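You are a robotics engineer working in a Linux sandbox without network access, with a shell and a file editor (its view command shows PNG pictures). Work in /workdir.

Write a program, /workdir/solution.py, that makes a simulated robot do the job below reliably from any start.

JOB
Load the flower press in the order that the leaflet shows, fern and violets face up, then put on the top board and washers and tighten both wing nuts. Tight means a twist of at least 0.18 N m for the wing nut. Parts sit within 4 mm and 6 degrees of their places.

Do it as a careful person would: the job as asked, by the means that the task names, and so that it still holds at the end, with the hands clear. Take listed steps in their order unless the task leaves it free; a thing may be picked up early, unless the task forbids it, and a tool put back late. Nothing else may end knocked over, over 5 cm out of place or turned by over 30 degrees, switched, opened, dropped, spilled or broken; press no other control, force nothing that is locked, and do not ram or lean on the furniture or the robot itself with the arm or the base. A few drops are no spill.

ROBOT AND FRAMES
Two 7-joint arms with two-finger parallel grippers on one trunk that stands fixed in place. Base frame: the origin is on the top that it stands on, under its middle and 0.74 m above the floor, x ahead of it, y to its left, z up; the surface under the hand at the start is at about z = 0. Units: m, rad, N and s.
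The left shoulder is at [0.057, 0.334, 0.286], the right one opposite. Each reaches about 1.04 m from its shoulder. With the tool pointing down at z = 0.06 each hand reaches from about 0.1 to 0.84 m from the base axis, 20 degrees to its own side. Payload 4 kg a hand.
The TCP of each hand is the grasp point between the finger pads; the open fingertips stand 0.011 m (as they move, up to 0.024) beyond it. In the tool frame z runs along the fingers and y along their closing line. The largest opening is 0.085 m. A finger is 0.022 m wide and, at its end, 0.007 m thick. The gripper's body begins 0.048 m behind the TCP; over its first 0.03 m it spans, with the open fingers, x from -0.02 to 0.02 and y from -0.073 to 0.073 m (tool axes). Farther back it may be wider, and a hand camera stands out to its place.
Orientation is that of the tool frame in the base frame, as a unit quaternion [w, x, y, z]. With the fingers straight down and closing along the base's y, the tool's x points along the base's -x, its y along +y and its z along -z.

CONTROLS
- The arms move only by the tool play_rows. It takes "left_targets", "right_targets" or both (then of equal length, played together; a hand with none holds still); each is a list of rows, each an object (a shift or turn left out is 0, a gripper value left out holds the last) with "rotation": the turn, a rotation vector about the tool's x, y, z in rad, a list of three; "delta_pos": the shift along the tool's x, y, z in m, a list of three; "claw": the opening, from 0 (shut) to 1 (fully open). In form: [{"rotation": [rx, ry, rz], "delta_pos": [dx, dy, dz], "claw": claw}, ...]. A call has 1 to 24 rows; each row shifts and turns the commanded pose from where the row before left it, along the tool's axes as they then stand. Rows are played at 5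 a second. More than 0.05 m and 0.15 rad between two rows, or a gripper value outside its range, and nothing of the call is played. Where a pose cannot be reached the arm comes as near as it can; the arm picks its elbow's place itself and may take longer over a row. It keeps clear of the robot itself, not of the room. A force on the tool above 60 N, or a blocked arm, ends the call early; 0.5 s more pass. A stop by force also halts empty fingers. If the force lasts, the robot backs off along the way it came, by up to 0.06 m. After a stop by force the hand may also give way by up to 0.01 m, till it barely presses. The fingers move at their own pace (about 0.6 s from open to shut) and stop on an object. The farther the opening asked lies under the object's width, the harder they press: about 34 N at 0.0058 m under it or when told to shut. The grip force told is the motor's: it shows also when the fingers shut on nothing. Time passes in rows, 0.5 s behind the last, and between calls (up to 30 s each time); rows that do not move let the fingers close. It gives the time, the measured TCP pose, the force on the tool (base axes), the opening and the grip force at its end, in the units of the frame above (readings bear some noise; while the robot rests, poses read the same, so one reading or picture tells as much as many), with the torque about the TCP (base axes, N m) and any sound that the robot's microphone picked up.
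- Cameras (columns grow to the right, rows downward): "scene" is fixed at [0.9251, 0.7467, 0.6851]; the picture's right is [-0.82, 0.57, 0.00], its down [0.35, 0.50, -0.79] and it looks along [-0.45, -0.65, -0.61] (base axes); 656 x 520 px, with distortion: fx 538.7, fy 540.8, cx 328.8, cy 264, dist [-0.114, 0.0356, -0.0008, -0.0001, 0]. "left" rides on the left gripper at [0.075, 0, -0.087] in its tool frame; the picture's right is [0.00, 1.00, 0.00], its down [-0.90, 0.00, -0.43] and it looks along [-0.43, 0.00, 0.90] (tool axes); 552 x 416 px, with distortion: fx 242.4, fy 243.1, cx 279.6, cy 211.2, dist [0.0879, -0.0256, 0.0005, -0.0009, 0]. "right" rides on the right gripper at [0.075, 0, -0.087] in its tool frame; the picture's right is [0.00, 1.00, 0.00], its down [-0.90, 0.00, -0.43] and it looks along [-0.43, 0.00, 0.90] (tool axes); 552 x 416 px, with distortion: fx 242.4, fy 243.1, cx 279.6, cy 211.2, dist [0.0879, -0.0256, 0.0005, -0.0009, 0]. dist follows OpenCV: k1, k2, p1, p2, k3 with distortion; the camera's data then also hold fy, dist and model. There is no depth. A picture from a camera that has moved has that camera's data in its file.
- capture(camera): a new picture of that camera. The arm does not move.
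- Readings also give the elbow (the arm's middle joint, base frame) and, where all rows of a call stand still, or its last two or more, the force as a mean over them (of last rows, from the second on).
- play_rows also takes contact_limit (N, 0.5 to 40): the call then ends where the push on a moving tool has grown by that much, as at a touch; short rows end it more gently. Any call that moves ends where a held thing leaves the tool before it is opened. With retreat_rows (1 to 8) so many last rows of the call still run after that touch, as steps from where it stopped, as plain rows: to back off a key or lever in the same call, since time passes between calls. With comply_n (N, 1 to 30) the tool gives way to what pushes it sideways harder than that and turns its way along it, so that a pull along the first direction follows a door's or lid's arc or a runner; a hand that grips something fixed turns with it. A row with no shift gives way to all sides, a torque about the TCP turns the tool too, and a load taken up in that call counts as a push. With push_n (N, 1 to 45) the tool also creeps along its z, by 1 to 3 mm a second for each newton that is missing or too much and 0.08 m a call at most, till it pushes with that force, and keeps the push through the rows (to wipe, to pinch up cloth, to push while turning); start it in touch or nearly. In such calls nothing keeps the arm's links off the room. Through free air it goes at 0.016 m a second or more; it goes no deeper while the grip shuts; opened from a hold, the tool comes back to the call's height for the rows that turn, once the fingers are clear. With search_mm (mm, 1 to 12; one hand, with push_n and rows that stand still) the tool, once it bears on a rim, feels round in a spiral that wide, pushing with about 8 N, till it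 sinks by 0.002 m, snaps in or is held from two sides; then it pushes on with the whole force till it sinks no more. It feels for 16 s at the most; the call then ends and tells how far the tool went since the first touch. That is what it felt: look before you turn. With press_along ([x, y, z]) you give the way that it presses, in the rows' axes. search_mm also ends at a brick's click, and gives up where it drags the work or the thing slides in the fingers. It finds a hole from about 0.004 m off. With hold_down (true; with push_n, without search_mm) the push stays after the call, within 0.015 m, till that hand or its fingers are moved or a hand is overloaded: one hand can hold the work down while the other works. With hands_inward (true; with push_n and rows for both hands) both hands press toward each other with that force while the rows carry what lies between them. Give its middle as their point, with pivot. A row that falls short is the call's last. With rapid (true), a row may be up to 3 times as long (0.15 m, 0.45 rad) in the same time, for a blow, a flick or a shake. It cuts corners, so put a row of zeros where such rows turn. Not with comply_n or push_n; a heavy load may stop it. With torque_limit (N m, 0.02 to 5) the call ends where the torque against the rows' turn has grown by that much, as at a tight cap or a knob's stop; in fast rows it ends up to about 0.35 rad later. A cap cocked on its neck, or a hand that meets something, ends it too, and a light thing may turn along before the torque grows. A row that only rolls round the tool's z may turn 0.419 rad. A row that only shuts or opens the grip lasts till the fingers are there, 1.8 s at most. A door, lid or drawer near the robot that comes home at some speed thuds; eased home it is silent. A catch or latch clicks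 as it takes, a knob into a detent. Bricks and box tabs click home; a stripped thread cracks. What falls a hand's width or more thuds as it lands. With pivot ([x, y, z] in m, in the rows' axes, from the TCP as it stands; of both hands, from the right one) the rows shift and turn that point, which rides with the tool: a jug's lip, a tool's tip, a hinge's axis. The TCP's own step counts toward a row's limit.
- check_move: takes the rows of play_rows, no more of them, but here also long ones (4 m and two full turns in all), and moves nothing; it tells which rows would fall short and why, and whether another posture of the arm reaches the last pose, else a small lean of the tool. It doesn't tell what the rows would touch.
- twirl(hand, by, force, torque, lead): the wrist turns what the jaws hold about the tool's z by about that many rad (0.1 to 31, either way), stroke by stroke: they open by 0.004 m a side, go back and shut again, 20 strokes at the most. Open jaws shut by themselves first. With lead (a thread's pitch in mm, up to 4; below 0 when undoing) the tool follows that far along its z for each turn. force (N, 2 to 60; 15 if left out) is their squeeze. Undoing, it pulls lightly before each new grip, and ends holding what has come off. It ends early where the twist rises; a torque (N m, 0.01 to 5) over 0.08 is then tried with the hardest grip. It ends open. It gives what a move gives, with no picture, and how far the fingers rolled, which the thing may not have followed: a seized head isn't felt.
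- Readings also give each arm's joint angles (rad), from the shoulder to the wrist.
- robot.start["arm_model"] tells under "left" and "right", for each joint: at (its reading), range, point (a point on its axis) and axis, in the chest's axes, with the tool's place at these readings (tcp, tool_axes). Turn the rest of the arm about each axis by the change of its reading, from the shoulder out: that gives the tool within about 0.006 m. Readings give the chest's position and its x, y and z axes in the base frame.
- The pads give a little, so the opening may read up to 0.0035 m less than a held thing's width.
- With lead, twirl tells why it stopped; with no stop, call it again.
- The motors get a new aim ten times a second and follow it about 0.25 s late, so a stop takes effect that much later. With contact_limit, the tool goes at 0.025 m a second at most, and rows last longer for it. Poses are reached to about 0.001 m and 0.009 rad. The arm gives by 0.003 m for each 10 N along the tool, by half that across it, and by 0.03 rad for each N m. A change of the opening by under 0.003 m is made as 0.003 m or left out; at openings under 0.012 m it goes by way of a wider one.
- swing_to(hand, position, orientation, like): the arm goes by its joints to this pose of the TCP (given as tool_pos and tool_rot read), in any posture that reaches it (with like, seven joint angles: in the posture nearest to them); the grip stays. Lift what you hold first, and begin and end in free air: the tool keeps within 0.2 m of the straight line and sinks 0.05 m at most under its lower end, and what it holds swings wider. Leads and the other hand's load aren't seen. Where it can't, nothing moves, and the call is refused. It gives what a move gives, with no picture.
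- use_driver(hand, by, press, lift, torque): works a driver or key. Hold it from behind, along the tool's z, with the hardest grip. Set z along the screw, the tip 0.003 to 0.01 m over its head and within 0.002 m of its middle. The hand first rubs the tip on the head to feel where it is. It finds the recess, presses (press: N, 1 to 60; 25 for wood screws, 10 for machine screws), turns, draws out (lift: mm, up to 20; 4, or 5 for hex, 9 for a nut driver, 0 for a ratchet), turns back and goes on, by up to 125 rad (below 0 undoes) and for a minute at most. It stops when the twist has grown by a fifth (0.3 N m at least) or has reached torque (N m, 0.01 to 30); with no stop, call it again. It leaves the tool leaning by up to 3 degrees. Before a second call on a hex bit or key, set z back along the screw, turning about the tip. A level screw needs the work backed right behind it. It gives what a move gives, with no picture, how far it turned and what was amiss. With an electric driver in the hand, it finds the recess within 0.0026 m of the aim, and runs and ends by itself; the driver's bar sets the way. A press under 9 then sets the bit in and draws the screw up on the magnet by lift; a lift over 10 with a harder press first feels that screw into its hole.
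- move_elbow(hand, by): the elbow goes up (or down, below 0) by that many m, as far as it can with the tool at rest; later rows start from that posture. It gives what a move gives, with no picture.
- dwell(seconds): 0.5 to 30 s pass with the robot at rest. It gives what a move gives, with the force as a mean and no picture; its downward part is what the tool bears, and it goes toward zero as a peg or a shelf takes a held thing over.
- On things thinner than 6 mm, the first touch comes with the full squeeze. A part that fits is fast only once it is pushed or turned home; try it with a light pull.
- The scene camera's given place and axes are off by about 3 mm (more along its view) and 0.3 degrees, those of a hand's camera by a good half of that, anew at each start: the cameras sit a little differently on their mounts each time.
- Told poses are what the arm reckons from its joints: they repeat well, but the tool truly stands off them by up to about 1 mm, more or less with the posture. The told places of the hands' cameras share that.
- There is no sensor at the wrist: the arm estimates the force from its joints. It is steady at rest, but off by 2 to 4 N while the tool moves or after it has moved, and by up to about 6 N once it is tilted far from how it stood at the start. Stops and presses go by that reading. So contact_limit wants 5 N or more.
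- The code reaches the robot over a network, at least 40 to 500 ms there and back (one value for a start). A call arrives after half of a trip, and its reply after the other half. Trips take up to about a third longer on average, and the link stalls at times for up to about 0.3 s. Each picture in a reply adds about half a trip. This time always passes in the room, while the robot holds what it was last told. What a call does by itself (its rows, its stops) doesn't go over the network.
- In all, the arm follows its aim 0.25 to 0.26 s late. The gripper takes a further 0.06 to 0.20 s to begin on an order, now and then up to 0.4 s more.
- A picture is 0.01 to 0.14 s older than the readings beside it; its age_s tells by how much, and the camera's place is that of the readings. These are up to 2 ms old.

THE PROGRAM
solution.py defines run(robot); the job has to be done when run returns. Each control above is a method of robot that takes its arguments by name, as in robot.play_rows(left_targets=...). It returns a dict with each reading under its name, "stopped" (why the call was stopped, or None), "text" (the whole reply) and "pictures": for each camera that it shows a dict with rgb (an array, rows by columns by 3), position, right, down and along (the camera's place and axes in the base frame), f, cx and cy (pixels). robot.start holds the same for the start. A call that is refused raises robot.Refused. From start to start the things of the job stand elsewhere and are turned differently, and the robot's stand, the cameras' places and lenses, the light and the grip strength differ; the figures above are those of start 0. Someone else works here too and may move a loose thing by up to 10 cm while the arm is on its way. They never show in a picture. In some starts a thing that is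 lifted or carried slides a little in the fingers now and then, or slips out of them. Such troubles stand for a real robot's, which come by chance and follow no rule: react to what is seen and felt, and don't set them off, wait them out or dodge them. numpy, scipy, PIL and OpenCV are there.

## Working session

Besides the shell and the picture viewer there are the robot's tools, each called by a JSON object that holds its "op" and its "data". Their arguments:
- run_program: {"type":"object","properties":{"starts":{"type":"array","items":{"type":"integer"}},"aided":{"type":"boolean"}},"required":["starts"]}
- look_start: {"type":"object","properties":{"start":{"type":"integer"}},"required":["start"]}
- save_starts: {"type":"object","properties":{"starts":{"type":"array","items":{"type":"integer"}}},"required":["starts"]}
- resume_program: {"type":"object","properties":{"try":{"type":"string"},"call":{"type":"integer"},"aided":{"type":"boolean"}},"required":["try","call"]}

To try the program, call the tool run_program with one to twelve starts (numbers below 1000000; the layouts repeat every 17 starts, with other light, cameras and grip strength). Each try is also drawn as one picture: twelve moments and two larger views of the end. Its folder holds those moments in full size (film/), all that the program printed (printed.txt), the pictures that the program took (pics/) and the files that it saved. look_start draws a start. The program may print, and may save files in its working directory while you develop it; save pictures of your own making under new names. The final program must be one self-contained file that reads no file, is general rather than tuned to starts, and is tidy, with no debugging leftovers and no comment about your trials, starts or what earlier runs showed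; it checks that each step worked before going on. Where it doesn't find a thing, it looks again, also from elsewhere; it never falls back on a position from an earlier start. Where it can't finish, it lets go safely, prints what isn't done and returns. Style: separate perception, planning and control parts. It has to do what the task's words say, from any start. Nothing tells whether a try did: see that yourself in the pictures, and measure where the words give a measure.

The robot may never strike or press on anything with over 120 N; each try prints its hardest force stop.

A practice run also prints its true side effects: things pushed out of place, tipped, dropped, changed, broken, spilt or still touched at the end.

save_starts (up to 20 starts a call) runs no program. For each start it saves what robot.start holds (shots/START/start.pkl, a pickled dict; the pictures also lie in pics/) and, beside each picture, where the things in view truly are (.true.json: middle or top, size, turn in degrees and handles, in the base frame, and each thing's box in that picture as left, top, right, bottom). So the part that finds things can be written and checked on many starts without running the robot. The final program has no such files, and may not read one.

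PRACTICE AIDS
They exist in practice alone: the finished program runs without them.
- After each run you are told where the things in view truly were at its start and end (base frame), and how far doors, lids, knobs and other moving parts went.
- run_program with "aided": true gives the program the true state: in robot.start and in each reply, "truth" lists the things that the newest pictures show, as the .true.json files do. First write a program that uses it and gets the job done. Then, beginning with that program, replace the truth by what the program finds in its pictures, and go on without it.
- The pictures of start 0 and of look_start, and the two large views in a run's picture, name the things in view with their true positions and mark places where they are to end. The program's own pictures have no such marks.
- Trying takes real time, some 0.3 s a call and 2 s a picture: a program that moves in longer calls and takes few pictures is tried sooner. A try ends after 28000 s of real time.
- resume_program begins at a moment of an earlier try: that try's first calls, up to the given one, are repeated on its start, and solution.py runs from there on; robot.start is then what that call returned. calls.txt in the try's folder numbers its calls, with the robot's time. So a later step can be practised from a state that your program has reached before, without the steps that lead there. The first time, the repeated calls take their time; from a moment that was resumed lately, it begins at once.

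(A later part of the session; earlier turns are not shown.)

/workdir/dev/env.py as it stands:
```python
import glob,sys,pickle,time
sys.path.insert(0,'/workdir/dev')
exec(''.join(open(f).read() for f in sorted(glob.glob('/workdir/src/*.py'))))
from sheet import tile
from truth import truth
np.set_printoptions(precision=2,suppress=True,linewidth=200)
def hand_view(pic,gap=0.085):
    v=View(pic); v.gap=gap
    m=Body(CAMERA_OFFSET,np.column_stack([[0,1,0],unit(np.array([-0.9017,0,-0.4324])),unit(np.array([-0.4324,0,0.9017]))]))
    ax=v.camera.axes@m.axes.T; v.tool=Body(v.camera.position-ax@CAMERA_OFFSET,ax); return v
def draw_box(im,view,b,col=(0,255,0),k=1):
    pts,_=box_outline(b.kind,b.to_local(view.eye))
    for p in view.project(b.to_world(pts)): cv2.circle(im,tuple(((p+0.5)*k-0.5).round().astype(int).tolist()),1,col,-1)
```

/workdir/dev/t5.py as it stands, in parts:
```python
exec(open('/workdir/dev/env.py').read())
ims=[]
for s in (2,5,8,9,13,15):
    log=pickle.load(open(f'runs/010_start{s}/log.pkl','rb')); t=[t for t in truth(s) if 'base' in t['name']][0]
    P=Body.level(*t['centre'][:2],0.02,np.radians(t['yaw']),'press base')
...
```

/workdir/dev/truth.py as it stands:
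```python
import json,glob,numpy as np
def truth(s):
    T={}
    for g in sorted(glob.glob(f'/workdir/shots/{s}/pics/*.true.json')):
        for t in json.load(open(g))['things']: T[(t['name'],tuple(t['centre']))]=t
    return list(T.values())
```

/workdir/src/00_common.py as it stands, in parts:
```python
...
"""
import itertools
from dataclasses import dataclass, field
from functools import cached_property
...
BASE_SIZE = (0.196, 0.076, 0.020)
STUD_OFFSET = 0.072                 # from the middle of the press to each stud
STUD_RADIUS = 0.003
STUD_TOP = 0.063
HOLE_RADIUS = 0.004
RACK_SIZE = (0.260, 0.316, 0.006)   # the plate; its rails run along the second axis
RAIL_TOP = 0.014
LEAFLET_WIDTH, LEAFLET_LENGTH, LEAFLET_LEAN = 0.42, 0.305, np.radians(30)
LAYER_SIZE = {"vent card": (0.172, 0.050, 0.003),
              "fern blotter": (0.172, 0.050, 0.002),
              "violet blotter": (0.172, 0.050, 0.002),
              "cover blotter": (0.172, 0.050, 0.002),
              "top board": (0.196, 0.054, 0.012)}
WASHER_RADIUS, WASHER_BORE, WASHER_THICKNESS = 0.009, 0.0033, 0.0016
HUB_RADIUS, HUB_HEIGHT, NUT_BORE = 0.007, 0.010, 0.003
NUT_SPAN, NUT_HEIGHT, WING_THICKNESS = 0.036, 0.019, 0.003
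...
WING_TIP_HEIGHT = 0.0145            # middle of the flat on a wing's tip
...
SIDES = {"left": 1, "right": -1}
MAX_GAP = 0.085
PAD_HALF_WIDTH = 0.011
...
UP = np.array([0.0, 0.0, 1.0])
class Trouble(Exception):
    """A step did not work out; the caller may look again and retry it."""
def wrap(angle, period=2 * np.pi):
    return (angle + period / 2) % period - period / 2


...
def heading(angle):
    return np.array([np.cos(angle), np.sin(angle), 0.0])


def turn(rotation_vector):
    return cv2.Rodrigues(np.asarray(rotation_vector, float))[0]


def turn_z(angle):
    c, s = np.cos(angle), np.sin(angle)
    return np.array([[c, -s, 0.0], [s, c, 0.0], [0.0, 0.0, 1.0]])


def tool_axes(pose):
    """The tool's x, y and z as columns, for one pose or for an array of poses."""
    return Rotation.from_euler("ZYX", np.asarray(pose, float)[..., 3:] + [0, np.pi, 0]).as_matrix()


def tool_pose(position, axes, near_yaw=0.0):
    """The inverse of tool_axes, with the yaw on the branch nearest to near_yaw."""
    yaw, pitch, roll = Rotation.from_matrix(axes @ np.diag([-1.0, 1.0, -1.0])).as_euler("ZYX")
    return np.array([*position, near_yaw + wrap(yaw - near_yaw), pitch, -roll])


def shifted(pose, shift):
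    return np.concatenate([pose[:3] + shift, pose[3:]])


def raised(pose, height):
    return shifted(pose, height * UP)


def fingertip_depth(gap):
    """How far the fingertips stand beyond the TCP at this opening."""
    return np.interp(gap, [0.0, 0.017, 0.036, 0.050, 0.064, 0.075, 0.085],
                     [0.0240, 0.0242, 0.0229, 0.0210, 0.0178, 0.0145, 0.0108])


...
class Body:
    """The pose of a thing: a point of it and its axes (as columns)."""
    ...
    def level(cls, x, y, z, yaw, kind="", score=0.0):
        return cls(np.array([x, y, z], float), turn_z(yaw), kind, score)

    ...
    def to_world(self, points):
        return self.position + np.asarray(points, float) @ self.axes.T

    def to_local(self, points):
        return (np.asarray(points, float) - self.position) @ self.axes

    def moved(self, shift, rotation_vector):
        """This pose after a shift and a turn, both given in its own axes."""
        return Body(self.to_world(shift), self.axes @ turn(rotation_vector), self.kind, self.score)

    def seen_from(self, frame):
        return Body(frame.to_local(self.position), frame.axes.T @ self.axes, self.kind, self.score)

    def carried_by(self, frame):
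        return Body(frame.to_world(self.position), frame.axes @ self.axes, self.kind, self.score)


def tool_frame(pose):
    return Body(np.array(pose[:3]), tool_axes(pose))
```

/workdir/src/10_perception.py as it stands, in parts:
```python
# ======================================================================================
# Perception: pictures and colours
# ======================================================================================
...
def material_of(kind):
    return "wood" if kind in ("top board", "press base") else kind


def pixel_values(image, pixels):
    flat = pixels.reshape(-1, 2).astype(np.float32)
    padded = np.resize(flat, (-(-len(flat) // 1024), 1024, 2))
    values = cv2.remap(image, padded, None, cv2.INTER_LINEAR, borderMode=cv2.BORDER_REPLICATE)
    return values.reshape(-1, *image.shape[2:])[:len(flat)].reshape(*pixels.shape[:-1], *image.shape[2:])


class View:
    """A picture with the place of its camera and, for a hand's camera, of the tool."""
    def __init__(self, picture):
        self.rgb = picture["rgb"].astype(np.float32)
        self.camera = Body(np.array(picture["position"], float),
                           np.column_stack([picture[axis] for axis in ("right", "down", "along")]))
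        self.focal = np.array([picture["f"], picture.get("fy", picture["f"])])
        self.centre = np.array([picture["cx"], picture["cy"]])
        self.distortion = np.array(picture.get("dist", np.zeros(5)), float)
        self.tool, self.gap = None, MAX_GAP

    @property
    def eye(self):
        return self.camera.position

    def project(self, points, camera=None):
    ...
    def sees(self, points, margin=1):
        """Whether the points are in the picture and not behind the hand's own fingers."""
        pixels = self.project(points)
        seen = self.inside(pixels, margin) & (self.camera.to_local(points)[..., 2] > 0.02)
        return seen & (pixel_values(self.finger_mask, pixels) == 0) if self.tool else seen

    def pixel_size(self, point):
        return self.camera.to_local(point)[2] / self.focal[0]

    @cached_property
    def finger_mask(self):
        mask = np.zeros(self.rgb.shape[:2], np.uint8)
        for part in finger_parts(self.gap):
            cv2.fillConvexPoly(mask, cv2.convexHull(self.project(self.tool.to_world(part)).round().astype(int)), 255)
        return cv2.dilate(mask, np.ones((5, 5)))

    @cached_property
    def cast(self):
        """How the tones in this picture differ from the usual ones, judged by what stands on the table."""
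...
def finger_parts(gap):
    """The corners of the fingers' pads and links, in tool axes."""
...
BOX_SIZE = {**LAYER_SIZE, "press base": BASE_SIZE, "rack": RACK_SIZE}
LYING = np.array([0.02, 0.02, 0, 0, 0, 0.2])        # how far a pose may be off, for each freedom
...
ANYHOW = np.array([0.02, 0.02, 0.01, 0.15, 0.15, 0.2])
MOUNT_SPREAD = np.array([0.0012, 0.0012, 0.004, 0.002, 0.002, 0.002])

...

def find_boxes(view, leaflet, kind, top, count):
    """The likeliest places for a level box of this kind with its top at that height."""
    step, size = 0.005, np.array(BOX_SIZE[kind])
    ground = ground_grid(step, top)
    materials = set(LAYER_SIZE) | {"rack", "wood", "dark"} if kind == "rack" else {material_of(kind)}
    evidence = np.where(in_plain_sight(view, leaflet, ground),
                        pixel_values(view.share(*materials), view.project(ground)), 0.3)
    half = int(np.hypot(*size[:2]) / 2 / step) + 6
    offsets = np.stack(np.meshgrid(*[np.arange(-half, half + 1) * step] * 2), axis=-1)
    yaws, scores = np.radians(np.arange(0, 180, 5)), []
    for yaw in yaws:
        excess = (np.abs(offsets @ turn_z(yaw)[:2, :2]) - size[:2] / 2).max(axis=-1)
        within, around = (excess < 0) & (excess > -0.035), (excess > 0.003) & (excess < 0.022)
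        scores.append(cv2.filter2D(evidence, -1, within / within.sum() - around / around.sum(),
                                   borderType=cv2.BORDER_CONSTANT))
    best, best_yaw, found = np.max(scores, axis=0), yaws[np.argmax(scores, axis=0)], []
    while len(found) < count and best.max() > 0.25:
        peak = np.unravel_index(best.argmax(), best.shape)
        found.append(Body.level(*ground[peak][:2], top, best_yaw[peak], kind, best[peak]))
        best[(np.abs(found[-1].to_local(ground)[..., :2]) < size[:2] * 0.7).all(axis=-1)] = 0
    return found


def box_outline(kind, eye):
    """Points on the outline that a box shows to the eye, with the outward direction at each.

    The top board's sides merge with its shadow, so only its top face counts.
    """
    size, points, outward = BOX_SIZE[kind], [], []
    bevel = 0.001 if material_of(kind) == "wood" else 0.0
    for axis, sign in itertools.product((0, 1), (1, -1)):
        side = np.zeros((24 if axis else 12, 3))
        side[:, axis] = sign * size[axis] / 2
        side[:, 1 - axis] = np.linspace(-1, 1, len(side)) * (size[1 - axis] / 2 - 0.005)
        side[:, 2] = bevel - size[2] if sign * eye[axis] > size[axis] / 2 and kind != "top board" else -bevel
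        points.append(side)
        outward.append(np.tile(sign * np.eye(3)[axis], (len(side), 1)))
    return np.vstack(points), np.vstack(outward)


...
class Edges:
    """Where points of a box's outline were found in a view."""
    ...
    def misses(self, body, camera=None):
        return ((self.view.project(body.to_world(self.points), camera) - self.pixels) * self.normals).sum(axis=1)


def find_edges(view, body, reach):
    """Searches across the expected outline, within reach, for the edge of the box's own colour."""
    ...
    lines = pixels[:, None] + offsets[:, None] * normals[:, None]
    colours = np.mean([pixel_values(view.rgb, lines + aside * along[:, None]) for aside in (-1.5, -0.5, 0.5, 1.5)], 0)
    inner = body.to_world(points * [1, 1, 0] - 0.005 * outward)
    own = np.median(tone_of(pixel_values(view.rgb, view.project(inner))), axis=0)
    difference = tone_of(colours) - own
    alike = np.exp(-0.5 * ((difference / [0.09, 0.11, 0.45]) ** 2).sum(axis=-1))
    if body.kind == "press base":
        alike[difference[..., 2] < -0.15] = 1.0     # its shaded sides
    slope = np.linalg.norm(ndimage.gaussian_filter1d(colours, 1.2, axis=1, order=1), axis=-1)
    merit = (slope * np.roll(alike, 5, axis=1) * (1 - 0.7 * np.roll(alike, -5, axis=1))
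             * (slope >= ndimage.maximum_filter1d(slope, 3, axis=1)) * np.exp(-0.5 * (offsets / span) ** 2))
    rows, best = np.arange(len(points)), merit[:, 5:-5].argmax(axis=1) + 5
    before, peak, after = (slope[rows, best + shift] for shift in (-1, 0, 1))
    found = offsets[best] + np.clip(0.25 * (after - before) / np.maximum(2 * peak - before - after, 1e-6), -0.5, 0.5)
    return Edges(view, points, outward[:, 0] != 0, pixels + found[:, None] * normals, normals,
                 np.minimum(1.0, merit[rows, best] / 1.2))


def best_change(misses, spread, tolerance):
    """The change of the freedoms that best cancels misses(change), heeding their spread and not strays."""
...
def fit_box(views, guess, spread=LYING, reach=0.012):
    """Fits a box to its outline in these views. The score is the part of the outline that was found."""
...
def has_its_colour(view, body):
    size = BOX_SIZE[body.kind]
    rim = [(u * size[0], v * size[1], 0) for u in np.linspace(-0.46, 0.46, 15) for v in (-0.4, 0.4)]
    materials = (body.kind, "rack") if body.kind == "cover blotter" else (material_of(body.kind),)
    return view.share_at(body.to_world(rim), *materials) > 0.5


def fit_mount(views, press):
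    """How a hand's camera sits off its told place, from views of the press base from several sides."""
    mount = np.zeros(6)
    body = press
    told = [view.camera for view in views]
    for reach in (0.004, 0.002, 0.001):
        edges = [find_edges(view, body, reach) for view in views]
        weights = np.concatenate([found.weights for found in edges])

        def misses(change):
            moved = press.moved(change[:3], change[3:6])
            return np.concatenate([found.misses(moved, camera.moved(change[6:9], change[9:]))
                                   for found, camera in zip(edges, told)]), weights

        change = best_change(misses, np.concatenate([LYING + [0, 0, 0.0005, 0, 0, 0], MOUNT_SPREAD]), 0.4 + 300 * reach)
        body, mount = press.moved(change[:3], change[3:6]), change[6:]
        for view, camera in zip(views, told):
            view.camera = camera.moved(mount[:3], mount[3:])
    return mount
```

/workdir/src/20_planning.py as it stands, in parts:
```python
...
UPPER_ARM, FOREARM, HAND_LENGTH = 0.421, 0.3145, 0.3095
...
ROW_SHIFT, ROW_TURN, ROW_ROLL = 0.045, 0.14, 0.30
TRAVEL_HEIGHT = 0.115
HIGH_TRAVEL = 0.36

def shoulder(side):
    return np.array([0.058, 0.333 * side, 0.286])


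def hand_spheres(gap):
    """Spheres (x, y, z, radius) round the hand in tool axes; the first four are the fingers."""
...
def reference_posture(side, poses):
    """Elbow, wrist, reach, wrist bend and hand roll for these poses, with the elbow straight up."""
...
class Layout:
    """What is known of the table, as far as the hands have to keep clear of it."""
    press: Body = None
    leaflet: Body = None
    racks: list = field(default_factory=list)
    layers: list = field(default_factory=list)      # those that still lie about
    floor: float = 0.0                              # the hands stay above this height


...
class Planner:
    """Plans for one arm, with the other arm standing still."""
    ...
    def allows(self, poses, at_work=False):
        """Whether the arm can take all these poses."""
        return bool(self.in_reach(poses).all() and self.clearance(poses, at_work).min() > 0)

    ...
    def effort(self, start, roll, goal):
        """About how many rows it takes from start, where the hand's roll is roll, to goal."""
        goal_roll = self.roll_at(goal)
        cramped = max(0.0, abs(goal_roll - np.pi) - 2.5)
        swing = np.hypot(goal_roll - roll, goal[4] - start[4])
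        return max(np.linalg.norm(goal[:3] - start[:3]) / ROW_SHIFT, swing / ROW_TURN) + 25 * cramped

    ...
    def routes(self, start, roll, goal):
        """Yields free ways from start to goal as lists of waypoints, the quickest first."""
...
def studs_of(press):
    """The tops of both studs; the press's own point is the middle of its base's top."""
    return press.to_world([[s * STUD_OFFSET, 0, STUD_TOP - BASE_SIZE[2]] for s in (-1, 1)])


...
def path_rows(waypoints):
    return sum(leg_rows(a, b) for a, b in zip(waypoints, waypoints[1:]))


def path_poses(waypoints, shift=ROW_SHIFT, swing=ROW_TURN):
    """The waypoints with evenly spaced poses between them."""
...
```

View /workdir/dev/a.png

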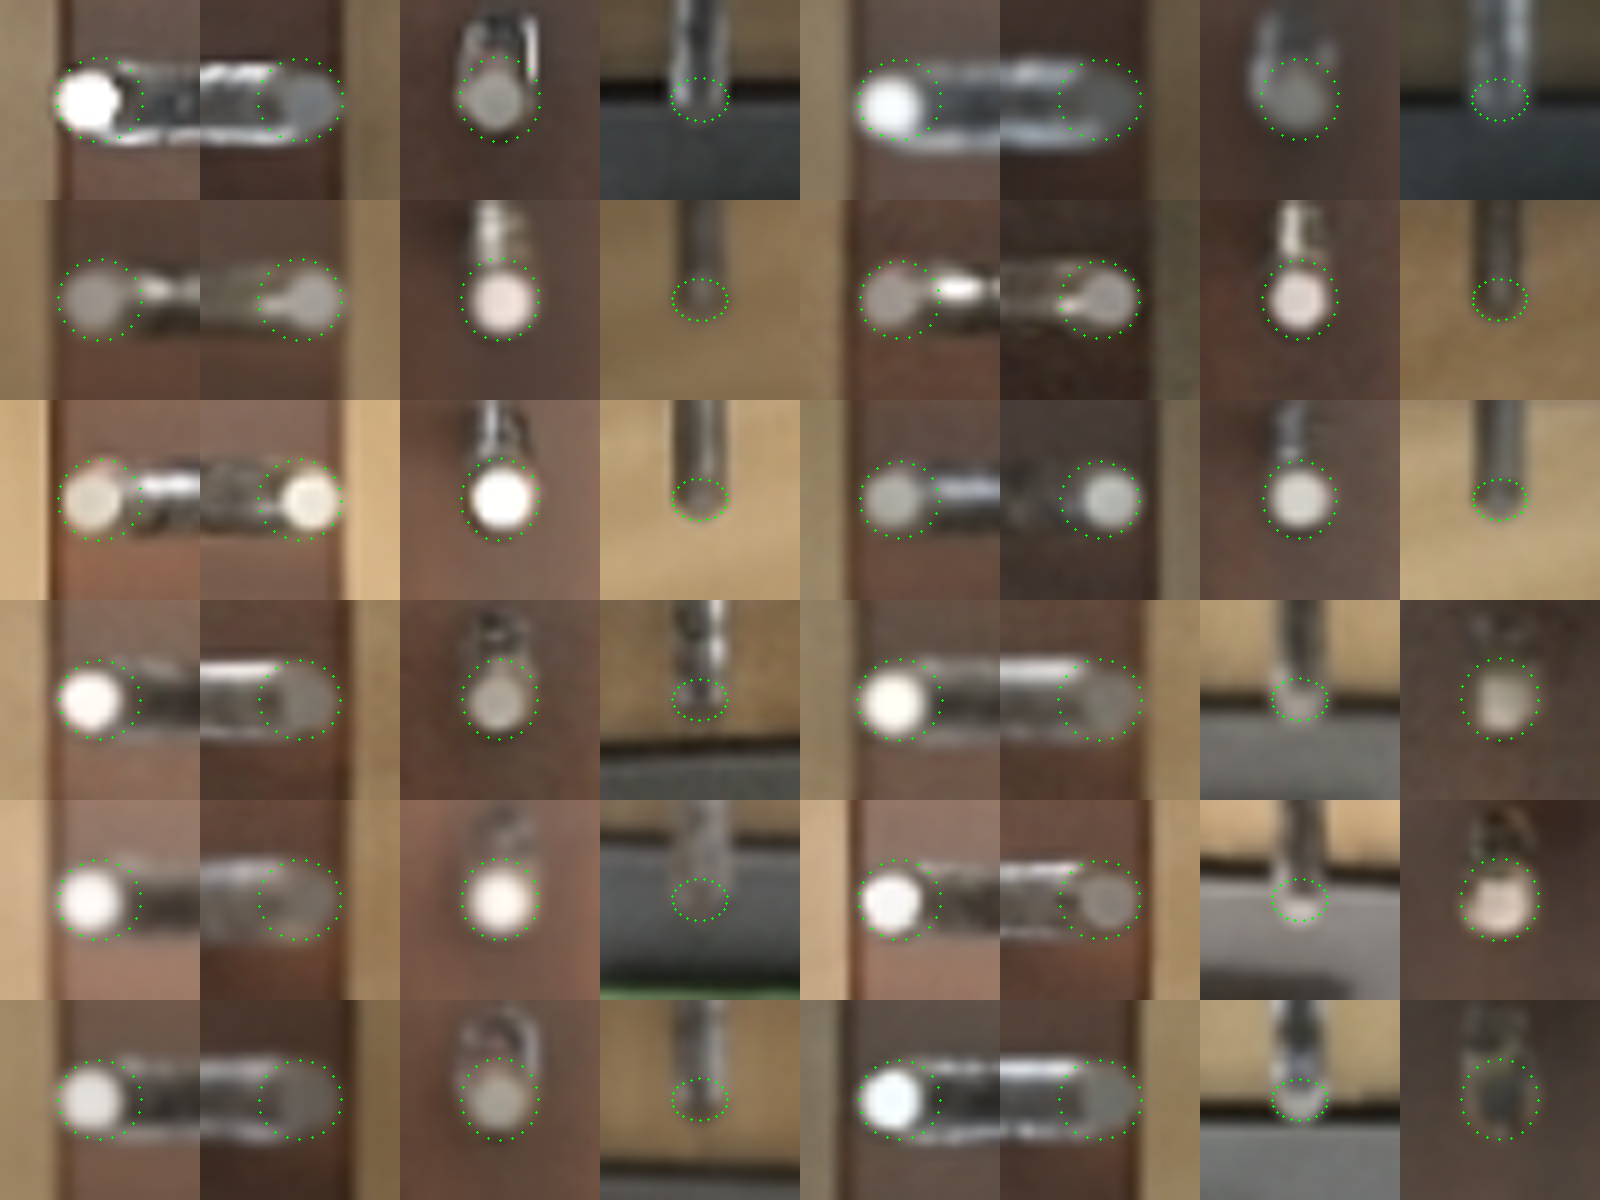

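```bash
cd /workdir; cat > dev/t6.py <<'E'
exec(open('/workdir/dev/env.py').read())
src=open('src/10_perception.py').read()
for gamma in (1.0,1.5,2.2):
  exec(src.replace("gaussian_filter1d(colours, 1.2","gaussian_filter1d(128*(colours/128)**%f, 1.2"%gamma))
  out=[]
  for s in (2,5,8,9,13,15):
    log=pickle.load(open(f'runs/010_start{s}/log.pkl','rb')); t=[t for t in truth(s) if 'base' in t['name']][0]
    P=Body.level(*t['centre'][:2],0.02,np.radians(t['yaw']),'press base')
    for cam in('left','right'):
        vs=[hand_view(r['pictures'][c]) for tag,c,r,rd in log if tag=='press' and c==cam]
        fit_mount(vs,fit_box(vs,P)); row=[]
        for v in (vs[0],vs[-1]):
            f=fit_box([v],P,LYING+[0,0,0.003,0,0,0]); e=find_edges(v,f,0.001)
            c=best_change(lambda c:(e.misses(f.moved(c[:3],c[3:6]))+c[6],e.weights),np.r_[LYING+[0,0,0.005,0,0,0],2.0],0.6)
            row+=[c[6],(f.position[2]+c[2]-0.02)*1000]
        out.append(row)
  out=np.array(out); print(gamma,'bias px',out[:,0],out[:,2],'\n  z',out[:,1],out[:,3])
E
python3 dev/t6.py; python3 -c "
import pickle
s=pickle.load(open('/workdir/shots/3/start.pkl','rb')); print(s['arm_model']['left']['range'])"
```

```text
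1.0 bias px [-0.47 -0.25 -0.41 -0.16 -0.28 -0.07 -0.23 -0.24 -0.34 -0.22 -0.32 -0.24] [-0.56 -0.7  -0.13 -0.19 -0.21 -0.24 -0.29 -0.36 -0.37 -0.11 -0.48 -0.42] 
  z [-0.06  0.35  0.29  0.12 -0.67 -0.18  0.04 -0.29  0.76 -0.51  0.14 -0.4 ] [ 0.91  1.89 -0.42  0.46 -0.38  0.89  0.3  -0.02  0.64 -0.9   0.46  0.61]
1.5 bias px [-0.45 -0.2  -0.33 -0.12 -0.21 -0.02 -0.18 -0.19 -0.26 -0.17 -0.26 -0.19] [-0.52 -0.61 -0.08 -0.14 -0.18 -0.2  -0.25 -0.3  -0.25 -0.06 -0.4  -0.36] 
  z [-0.11  0.24  0.2   0.03 -0.77 -0.31 -0.04 -0.36  0.56 -0.6   0.03 -0.49] [ 0.87  1.75 -0.42  0.37 -0.37  0.83  0.27 -0.09  0.37 -0.98  0.33  0.52]
2.2 bias px [-0.4  -0.06 -0.23 -0.07 -0.13  0.05 -0.13 -0.11 -0.15 -0.12 -0.19 -0.11] [-0.46 -0.49 -0.02 -0.09 -0.14 -0.16 -0.19 -1.21 -0.1   0.   -0.3  -0.29] 
  z [-0.23 -0.05  0.09 -0.09 -0.87 -0.49 -0.14 -0.46  0.32 -0.7  -0.12 -0.6 ] [ 0.73  1.51 -0.45  0.26 -0.35  0.77  0.21  4.51  0.02 -1.1   0.14  0.43]
[[-3.05433, 3.05433], [-2.19911, 2.19911], [-3.05433, 3.05433], [0.03491, 2.53073], [-3.05433, 3.05433], [-2.04204, 2.04204], [-3.05433, 3.05433]]
```

```bash
cd /workdir; python3 - <<'E'
p='src/10_perception.py'; s=open(p).read()
s=s.replace('''    return Edges(view, points, outward[:, 0] != 0,''','''    found += BLOOM * np.sign((colours[rows, best + 4] - colours[rows, best - 4]).sum(axis=1))
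    return Edges(view, points, outward[:, 0] != 0,''')
s=s.replace('''MOUNT_SPREAD = ''','''BLOOM = 0.27                        # bright areas look this many pixels too wide
MOUNT_SPREAD = ''')
s=s.replace('''        return seen & (pixel_values(self.finger_mask, pixels) == 0) if self.tool else seen
''','''        return seen & (pixel_values(self.hidden, pixels) == 0)
''').replace("Whether the points are in the picture and not behind the hand's own fingers.","Whether the points are in the picture and not behind what is known to hide them.")
a=s.index("    @cached_property\n    def finger_mask"); b=s.index("    @cached_property\n    def cast")
s=s[:a]+'''    def behind(self, *things):
        """This view, with what lies behind these convex things (given by their corners) left out."""
        view = copy.copy(self)
        mask = np.zeros_like(self.hidden)
        for corners in things:
            cv2.fillConvexPoly(mask, cv2.convexHull(self.project(corners).round().astype(np.int32)), 255)
        view.hidden = self.hidden | cv2.dilate(mask, np.ones((5, 5)))
        return view

'''+s[b:]
s=s.replace("        self.tool, self.gap = None, MAX_GAP\n","        self.hidden = np.zeros(self.rgb.shape[:2], np.uint8)\n        self.tool = None\n")
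s=s.replace("def find_boxes(view, leaflet, kind, top, count):\n    \"\"\"The likeliest places for a level box of this kind with its top at that height.\"\"\"",
"def find_boxes(view, leaflet, kind, top, count, under=()):\n    \"\"\"The likeliest places for a level box of this kind, with its top at that height, under these materials.\"\"\"")
s=s.replace('''    materials = set(LAYER_SIZE) | {"rack", "wood", "dark"} if kind == "rack" else {material_of(kind)}
''','''    materials = (material_of(kind), *under)
''')
s=s.replace('''def box_outline(kind, eye):''','''def corners_of(body):
    """The corners of a box, whose own point is the middle of its top, or of a brass part."""
    if body.kind in BRASS_CORNERS:
        return body.to_world(BRASS_CORNERS[body.kind])
    return body.to_world(np.array(list(itertools.product((-0.5, 0.5), (-0.5, 0.5), (-1, 0)))) * BOX_SIZE[body.kind])


def box_outline(kind, eye):''')
s=s.replace('''def fit_mount(views, press):''','''def recognise_box(views, leaflet, guess, spread=LYING, under=()):
    """The box that was last known to be at guess, also if it has been moved a little; else None."""
    def attempts():
        yield guess
        nearby = find_boxes(views[0], leaflet, guess.kind, guess.position[2], 3, under)
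        yield from (box for box in nearby if np.linalg.norm(box.position - guess.position) < 0.14)

    for attempt in attempts():
        box = fit_box(views, attempt, spread)
        if box.score > 0.55 and has_its_colour(views[0], box):
            return box
    return None


def fit_mount(views, press):''')
s=s.replace('''    rim = [(u * size[0], v * size[1], 0) for u in np.linspace(-0.46, 0.46, 15) for v in (-0.4, 0.4)]''','''    rim = [(u * size[0], side * (size[1] / 2 - 0.005), 0) for u in np.linspace(-0.46, 0.46, 15) for side in (1, -1)]''')
open(p,'w').write(s)
p='src/00_common.py'; s=open(p).read()
s=s.replace("import itertools\n","import copy\nimport itertools\n")
s=s.replace("STUD_TOP = 0.063\nHOLE_RADIUS = 0.004\n","STUD_TOP = 0.064\n").replace("STUD_RADIUS = 0.003\n","")
s=s.replace('''RAIL_TOP = 0.014
''','''RAIL_TOP, RAIL_WIDTH, RAIL_SPACING = 0.014, 0.010, 0.090
RAILS_MIDDLE = 0.026                # from the middle of the plate
''')
s=s.replace('''WASHER_RADIUS,''','''LAYER_COUNT = {"vent card": 3, "cover blotter": 2, "fern blotter": 1, "violet blotter": 1, "top board": 1}
WASHER_RADIUS,''',1)
s+='''

def pose_for(held, target):
    """The tool pose that brings a held thing, given in tool axes, to target."""
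    axes = target.axes @ held.axes.T
    return tool_pose(target.position - axes @ held.position, axes)
'''
open(p,'w').write(s)

p='src/20_planning.py'; s=open(p).read()
s=s.replace('''    floor: float = 0.0                              # the hands stay above this height
''','''    stack: list = field(default_factory=list)       # the kinds of those on the press
    pegs: list = field(default_factory=list)        # the tops of the washers' pegs
    floor: float = 0.0                              # the hands stay above this height

    @property
    def stack_top(self):
        return BASE_SIZE[2] + sum(LAYER_SIZE[kind][2] - SETTLING for kind in self.stack)

    def on_press(self, kind, top, turned=0.0):
        """Where a layer is when it sits over the studs with its top at that height."""
        return Body.level(*self.press.position[:2], top, self.press.yaw + turned, kind)

    def ground_height(self, points, but=None):
        """The height of what lies under these points, but for one layer."""
        boxes = [(rack, RACK_SIZE) for rack in self.racks] + [(self.press, BASE_SIZE)]
        boxes += [(rack.moved([RAILS_MIDDLE + side * RAIL_SPACING / 2, 0, RAIL_TOP - RACK_SIZE[2]], np.zeros(3)),
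                   (RAIL_WIDTH, RACK_SIZE[1])) for rack in self.racks for side in (1, -1)]
        boxes += [(layer, LAYER_SIZE[layer.kind]) for layer in self.layers if layer is not but]
        boxes += [(self.on_press(kind, self.stack_top), LAYER_SIZE[kind]) for kind in self.stack[-1:]]
        boxes += [(Body(top, np.eye(3)), (0.011, 0.011)) for top in [*self.pegs, *studs_of(self.press)]]
        height = np.zeros(points.shape[:-1])
        for box, size in boxes:
            over = (np.abs(box.to_local(points)[..., :2]) < np.array(size[:2]) / 2 + 0.0008).all(axis=-1)
            height = np.maximum(height, over * box.position[2])
        return height
''')
s=s.replace("TRAVEL_HEIGHT = 0.115\n","SETTLING = 0.0001                   # a stacked layer adds this much less than its thickness\nTRAVEL_HEIGHT = 0.115\n")
open(p,'w').write(s)
E
cat > src/21_grasps.py <<'E'


# ======================================================================================
# Planning: grasps and places to set things down
# ======================================================================================

POINTING_DOWN = np.diag([-1.0, 1.0, -1.0])
TIP_CLEARANCE = 0.0003
PITCH_RANGE = np.radians([-42, 60])     # beyond it the hand's body or camera would meet the table
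SELF_RIGHTING = np.radians(24)          # a nut that is let go within this of upright stands up


@dataclass
class Grasp:
    pose: np.ndarray
    width: float
    opening: float
    cost: float = 0.0
    feel: bool = False                  # whether the fingertips have to find the ground by touch


def fingertip_points(*gaps):
    """Points on the lower edges of both fingers at these openings, in tool axes."""
    return np.array([(x, side * (gap / 2 + out), fingertip_depth(gap) - back) for gap in gaps for side in (1, -1)
                     for x in (-PAD_HALF_WIDTH, 0, PAD_HALF_WIDTH)
                     for out, back in ((0, 0), (0.007, 0), (0, 0.012), (0.010, 0.012), (0.013, 0.025))])


def clear_of_ground(grasp, layout, but=None):
    """Lifts a grasp till the fingers, open or shut, are above the ground. Returns by how much."""
    points = tool_frame(grasp.pose).to_world(fingertip_points(*np.linspace(grasp.width, grasp.opening, 3)))
    room = (points[:, 2] - layout.ground_height(points, but)).min() - TIP_CLEARANCE
    grasp.pose, grasp.feel = raised(grasp.pose, max(0.0, -room)), room < 0.001
    return max(0.0, -room)


def flat_grasps(thing, width, underside, offsets, yaws, layout):
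    """Grasps across a flat thing, with the fingertips a little under it where there is room."""
    grasps = []
    for yaw, offset, spare in itertools.product(yaws, offsets, (0.016, 0.008)):
        frame = thing.moved(np.zeros(3), yaw * UP)
        depth = underside + 0.0045 - fingertip_depth(width)
        grasp = Grasp(tool_pose(frame.to_world([-offset, 0, -depth]), frame.axes @ POINTING_DOWN), width, width + spare)
        lift = clear_of_ground(grasp, layout, thing)
        grasp.cost = 4000 * lift + 500 * abs(offset - offsets[0]) + 8 * (spare < 0.01)
        if lift < 0.0045 + max(underside, WASHER_THICKNESS) - 0.0009:
            grasps.append(grasp)
    return grasps


def layer_grasps(layer, layout):
    """The top board is taken a little off its middle, so that the camera sees its end."""
    length, width, thickness = LAYER_SIZE[layer.kind]
    offsets = (length - LAYER_SIZE["vent card"][0]) / 2 + np.array([0, 0.015, 0.03])
    return flat_grasps(layer, width, thickness, offsets, (0, np.pi), layout)


def washer_grasps(washer, layout):
    return flat_grasps(washer, 2 * WASHER_RADIUS, 0.0, [0.0], np.radians(np.arange(0, 360, 15)), layout)


def upright_pitch(held):
    """The tool's pitch at which a nut that is held like this stands upright."""
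    return np.arctan2(held.axes[0, 2], -held.axes[2, 2])


def nut_grasps(nut, layout):
    """Grasps on both wing tips. For a lying nut the hand leans the way that helps to stand it up."""
    tips = nut.to_world([[side * NUT_SPAN / 2, 0, WING_TIP_HEIGHT] for side in (1, -1)])
    slope = np.arcsin(nut.axes[2, 0])
    upright, grasps = nut.tilt < 0.1, []
    pitches = np.radians(np.arange(-20, 21, 10) if upright else np.arange(-40, 51, 5))
    for side, pitch, offset in itertools.product((1, -1), pitches, [0.0] if upright else np.arange(-8, 9, 2) / 1000):
        axes = turn_z(nut.yaw - side * np.pi / 2) @ turn([side * (slope - np.clip(slope, -0.35, 0.35)), 0, 0])
        axes = axes @ tool_axes([0, 0, 0, 0, pitch, 0])
        width = abs((tips[0] - tips[1]) @ axes[:, 1])
        grasp = Grasp(tool_pose(tips.mean(axis=0) - axes @ [offset, 0, fingertip_depth(width) - 0.009], axes),
                      width, width + 0.013)
        clear_of_ground(grasp, layout)
        frame = tool_frame(grasp.pose)
        on_pads = frame.to_local(tips)
        margin = min((fingertip_depth(width) - on_pads[:, 2]).min(), PAD_HALF_WIDTH - np.abs(on_pads[:, 0]).max())
        needed = upright_pitch(nut.seen_from(frame))
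        left_over = abs(needed - np.clip(needed, *PITCH_RANGE))
        if margin > 0.0002:
            grasp.cost = (150 * abs(needed) if upright else 60 * left_over + 60 * (left_over > SELF_RIGHTING))
            grasp.cost += 60 * max(0.0, 1 - margin / 0.004) ** 2 + 500 * abs(offset)
            grasps.append(grasp)
    return grasps


def resting(pose, held, gap, layout):
    """This pose, lowered or lifted till the held thing or the fingers just clear the ground."""
    frame = tool_frame(pose)
    points = np.vstack([frame.to_world(fingertip_points(gap, gap + 0.012)), corners_of(held.carried_by(frame))])
    return raised(pose, TIP_CLEARANCE - (points[:, 2] - layout.ground_height(points)).min())


def free_spots(layout, others):
    """Places on the racks' plates, between the rails, that are clear of the layers and of these points."""
    spots = [rack.to_world([RAILS_MIDDLE, y, 0]) for rack in layout.racks for y in (-0.10, -0.035, 0.035, 0.10)]
    taken = [layer.position for layer in layout.layers] + list(others)
    return [spot for spot in spots if all(np.linalg.norm(spot - point) > 0.06 for point in taken)]


def nut_set_downs(held, gap, spots, layout):
    """(cost, pose) of ways to stand a held nut up, or else to lay it on its side for a better grasp."""
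    needed = upright_pitch(held)
    reached = np.clip(needed, *PITCH_RANGE)
    pitches = [(60 * abs(needed - pitch), pitch) for pitch in reached - np.sign(needed) * np.radians([0, 5, 10, 15])
               if abs(needed - pitch) < SELF_RIGHTING]
    pitches += [(100, needed - np.sign(needed) * np.pi / 2)] if abs(needed) > 0.8 else []
    options = []
    for (cost, pitch), yaw, spot in itertools.product(pitches, np.radians(np.arange(0, 360, 20)), spots):
        pose = np.array([0, 0, 0, yaw, pitch, 0])
        pose = resting(shifted(pose, spot - tool_axes(pose) @ held.to_world(BRASS_MIDDLE["wing nut"])), held, gap, layout)
        fall = corners_of(held.carried_by(tool_frame(pose)))[:, 2].min() - spot[2]
        options.append((cost + 3000 * fall, pose))
    return options


def look_pairs(grasp_pose, distance):
    """Pairs of poses for two views of what lies at a grasp, the second of them straight behind the grasp."""
    axes = tool_axes(grasp_pose)
    behind = shifted(grasp_pose, -distance * axes[:, 2])
    return [[shifted(behind, axes @ shift), behind]
            for shift in ([-0.07, 0, -0.01], [-0.04, 0.06, -0.01], [-0.04, -0.06, -0.01])]
E
cat > src/30_control.py <<'E'


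# ======================================================================================
# Control: the arms
# ======================================================================================

MAX_ROWS = 24
TOUCH_FORCE = 7.0
PARK_BEARING, PARK_DISTANCE = 0.8, 0.38


class NoWay(Trouble):
    """The arm cannot get to a pose; it has not moved."""


def rows_along(poses):
    """Rows for play_rows that lead through these poses."""
    axes = tool_axes(poses)
    return [{"delta_pos": (axes[i].T @ (poses[i + 1, :3] - poses[i, :3])).tolist(),
             "rotation": Rotation.from_matrix(axes[i].T @ axes[i + 1]).as_rotvec().tolist()}
            for i in range(len(poses) - 1)]


class Arm:
    """One arm with its camera. Rows are relative to the commanded pose, so that pose is tracked here."""

    def __init__(self, robot, name, readings, layout):
        self.robot, self.name, self.readings, self.layout = robot, name, readings, layout
        self.side = SIDES[name]
        self.command = np.zeros(6)
        self.command = self.pose
        self.tool_in_camera = self.frame.seen_from(View(robot.start["pictures"][name]).camera)
        self.mount = np.zeros(6)        # how the camera sits off its told place
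        self.held = None                # what the fingers hold, in tool axes
        self.parked = False
        self.other = None

    def reading(self, name):
        return self.readings[f"{self.name}_{name}"]

    @property
    def pose(self):
        w, x, y, z = self.reading("tool_rot")
        return tool_pose(self.reading("tool_pos"), Rotation.from_quat([x, y, z, w]).as_matrix(), self.command[3])

    @property
    def frame(self):
        return tool_frame(self.pose)

    @property
    def gap(self):
        return self.reading("finger_gap")

    @property
    def roll(self):
        return np.pi - self.reading("joint angles")[6]

    def capsules(self):
        """The arm as it stands, for the other arm to keep clear of."""
        frame, root, spheres = self.frame, shoulder(self.side), hand_spheres(self.gap)[:-4]
        elbow, wrist = np.array(self.reading("elbow")), frame.to_world([0, 0, -HAND_LENGTH])
        links = [(root * [1, 1, 0], root, 0.048), (root, elbow, 0.047), (elbow, wrist, 0.047),
                 (wrist, frame.to_world([0, 0, -0.17]), 0.047)]
        return links + [(at, at, radius) for at, radius in zip(frame.to_world(spheres[:, :3]), spheres[:, 3])]

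    def planner(self, gap=None, alone=False):
        """A planner for this arm; alone, it assumes that the other arm gets out of the way."""
        others = self.other.capsules()
        load = LAYER_SIZE[self.held.kind][0] / 2 if self.held and self.held.kind in LAYER_SIZE else 0.0
        return Planner(self.side, self.layout, others[:1] if alone else others, gap or self.gap, load)

    def look(self):
        view = View(self.robot.capture(camera=self.name)["pictures"][self.name])
        view.tool = self.tool_in_camera.carried_by(view.camera)
        view.camera = view.camera.moved(self.mount[:3], self.mount[3:])
        return view.behind(*(view.tool.to_world(part) for part in finger_parts(self.gap)))

    def call(self, control, **arguments):
        try:
            reply = getattr(self.robot, control)(**arguments)
        except self.robot.Refused as refusal:
            raise NoWay(f"the {self.name} arm refused {control}: {refusal}") from refusal
        self.readings.update(reply)
        if self.held and "left the tool" in (reply["stopped"] or ""):
            kind, self.held, self.command = self.held.kind, None, self.pose
            raise Trouble(f"the {kind} slipped out of the {self.name} hand")
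        return reply

    def play(self, rows, **options):
        return self.call("play_rows", **{f"{self.name}_targets": rows}, **options)

    def move(self, waypoints, gap=None, step=ROW_SHIFT, **options):
        """Moves along straight legs. Returns why the move was stopped, or None."""
        self.parked = False
        poses = path_poses([self.command, *waypoints], step)
        if len(poses) == 1:
            poses = np.array([self.command, waypoints[-1]])
        rows = rows_along(poses)
        if gap is not None:
            rows[0]["claw"] = gap / MAX_GAP
        for first in range(0, len(rows), MAX_ROWS):
            stopped = self.play(rows[first:first + MAX_ROWS], **options)["stopped"]
            self.command = poses[min(first + MAX_ROWS, len(rows))].copy()
            error = self.pose - self.command
            if stopped or np.linalg.norm(error[:3]) > 0.012 or np.abs(error[3:]).max() > 0.06:
                self.command = self.pose
                return stopped or "it fell short"
        self.command += error * np.repeat([0.9 if np.linalg.norm(error[:3]) > 0.0015 else 0.3, 0.3], 3)
        return None

    def near(self, pose):
        """The same pose with its yaw on the hand's present turn."""
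        return np.array([*pose[:3], self.command[3] + wrap(pose[3] - self.command[3]), *pose[4:]])

    def go(self, *poses, gap=None, **options):
        """Goes straight through these nearby poses."""
        stopped = self.move([self.near(pose) for pose in poses], gap, **options)
        if stopped:
            raise Trouble(f"the {self.name} arm was stopped: {stopped}")

    def rise(self, height, gap=None):
        self.go(raised(self.command, height), gap=gap)

    def settle(self, pose):
        """Goes to a nearby pose as exactly as the arm can."""
        for _ in range(3):
            self.go(pose)
            error = self.pose - self.near(pose)
            if np.linalg.norm(error[:2]) < 0.0005 and abs(error[3]) < 0.006:
                break

    def lower(self, pose, step=0.005):
        """Goes down to a nearby pose, but stops at a touch. Returns how far above that pose it is."""
        self.move([self.near(pose)], step=step, contact_limit=TOUCH_FORCE)
        return self.pose[2] - pose[2]

    def can_follow(self, waypoints):
        """Asks the robot whether the arm would get along this way."""
        coarseness = max(1.0, path_rows([self.command, *waypoints]) / 18)
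        poses = path_poses([self.command, *waypoints], ROW_SHIFT * coarseness, ROW_TURN * coarseness)
        return len(poses) == 1 or "every row is in reach" in self.robot.check_move(
            **{f"{self.name}_targets": rows_along(poses)})["text"]

    def travel(self, goal, gap=None):
        """Goes to goal by a free way."""
        self.lift_elbow()
        planner = self.planner(max(self.gap, gap or 0.0))
        for waypoints in itertools.islice(planner.routes(self.command, self.roll, goal), 6):
            if self.can_follow(waypoints):
                stopped = self.move(waypoints, gap)
                if stopped:
                    raise Trouble(f"the {self.name} arm was stopped: {stopped}")
                return
        raise NoWay(f"the {self.name} arm finds no free way")

    def lift_elbow(self):
        """Brings a sagging elbow back up, where the planner takes it to be."""
        sag = reference_posture(self.side, self.pose[None])[0][0, 2] - self.reading("elbow")[2]
        if sag > 0.06 and self.pose[2] > 0.08:
            self.call("move_elbow", hand=self.name, by=float(sag - 0.01))
            self.command = self.pose

    def park(self):
        """Takes the hand up and aside, out of the other hand's way and of the scene camera's view."""
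        if self.parked:
            return
        bearing = self.side * PARK_BEARING
        place = (shoulder(self.side) + PARK_DISTANCE * heading(bearing)) * [1, 1, 0] + HIGH_TRAVEL * UP
        for roll in (np.clip(self.roll, 2.0, 2 * np.pi - 2.0), np.pi, self.roll):
            try:
                self.travel(np.array([*place, bearing + self.side * roll, 0, 0]))
                self.parked = True
                return
            except NoWay:
                continue
        raise NoWay(f"the {self.name} arm cannot get out of the way")

    def set_gap(self, gap):
        self.play([{"claw": gap / MAX_GAP}])

    def close_on(self, grasp):
        """Goes down to a grasp from just above it and shuts the fingers."""
        pose = grasp.pose
        self.go(raised(pose, 0.022), gap=grasp.opening)
        self.settle(raised(pose, 0.022))
        blocked = self.lower(raised(pose, 0.003 * grasp.feel)) > 0.003
        if grasp.feel and not blocked:
            retracted = (fingertip_depth(grasp.width) - fingertip_depth(self.gap)) * np.cos(pose[4])
            height = self.lower(raised(pose, -retracted - 0.004), step=0.0012) - 0.004
            pose = raised(pose, np.clip(height, -0.002, 0.003))
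            self.rise(0.008)
            self.settle(raised(pose, 0.003))
            self.go(pose)
        if not blocked:
            self.play([{"claw": 0.0}])
            self.play([{}, {}])
        if blocked or abs(self.gap - grasp.width) > 0.004:
            self.set_gap(grasp.opening)
            self.rise(0.05)
            raise Trouble("the fingers met something" if blocked else "the fingers did not shut on it squarely")

    def let_go(self, spare=0.014):
        self.held = None
        self.set_gap(min(MAX_GAP, self.gap + spare))
        self.play([{}])


@dataclass
class Option:
    """One way to do a step: an arm, the pose where it begins and further poses that it has to take."""
    arm: Arm
    poses: list
    cost: float = 0.0
    gap: float = None
    grasp: Grasp = None


def begin_best(options, together=False):
    """Takes an arm to the beginning of the best option that can be done, and returns that option.

    The other arm is parked first, unless the two are to work together.
    """
    planners = {(option.arm, option.gap): None for option in options}
    planners = {(arm, gap): arm.planner(gap, alone=not together) for arm, gap in planners}

    def price(option):
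        arm = option.arm
        reach = reference_posture(arm.side, option.poses[-1][None])[2][0]
        return (option.cost + planners[arm, option.gap].effort(arm.command, arm.roll, option.poses[0])
                + 400 * max(0.0, reach - 0.66, 0.32 - reach) + 15 * (not together and not arm.other.parked))

    doable = (option for option in sorted(options, key=price)
              if planners[option.arm, option.gap].allows(np.array(option.poses), at_work=True))
    for option in itertools.islice(doable, 8):
        try:
            if not together:
                option.arm.other.park()
            option.arm.travel(option.poses[0], option.gap)
            return option
        except NoWay:
            continue
    raise NoWay("no arm can get there")
E
```

```text
(no output)
```

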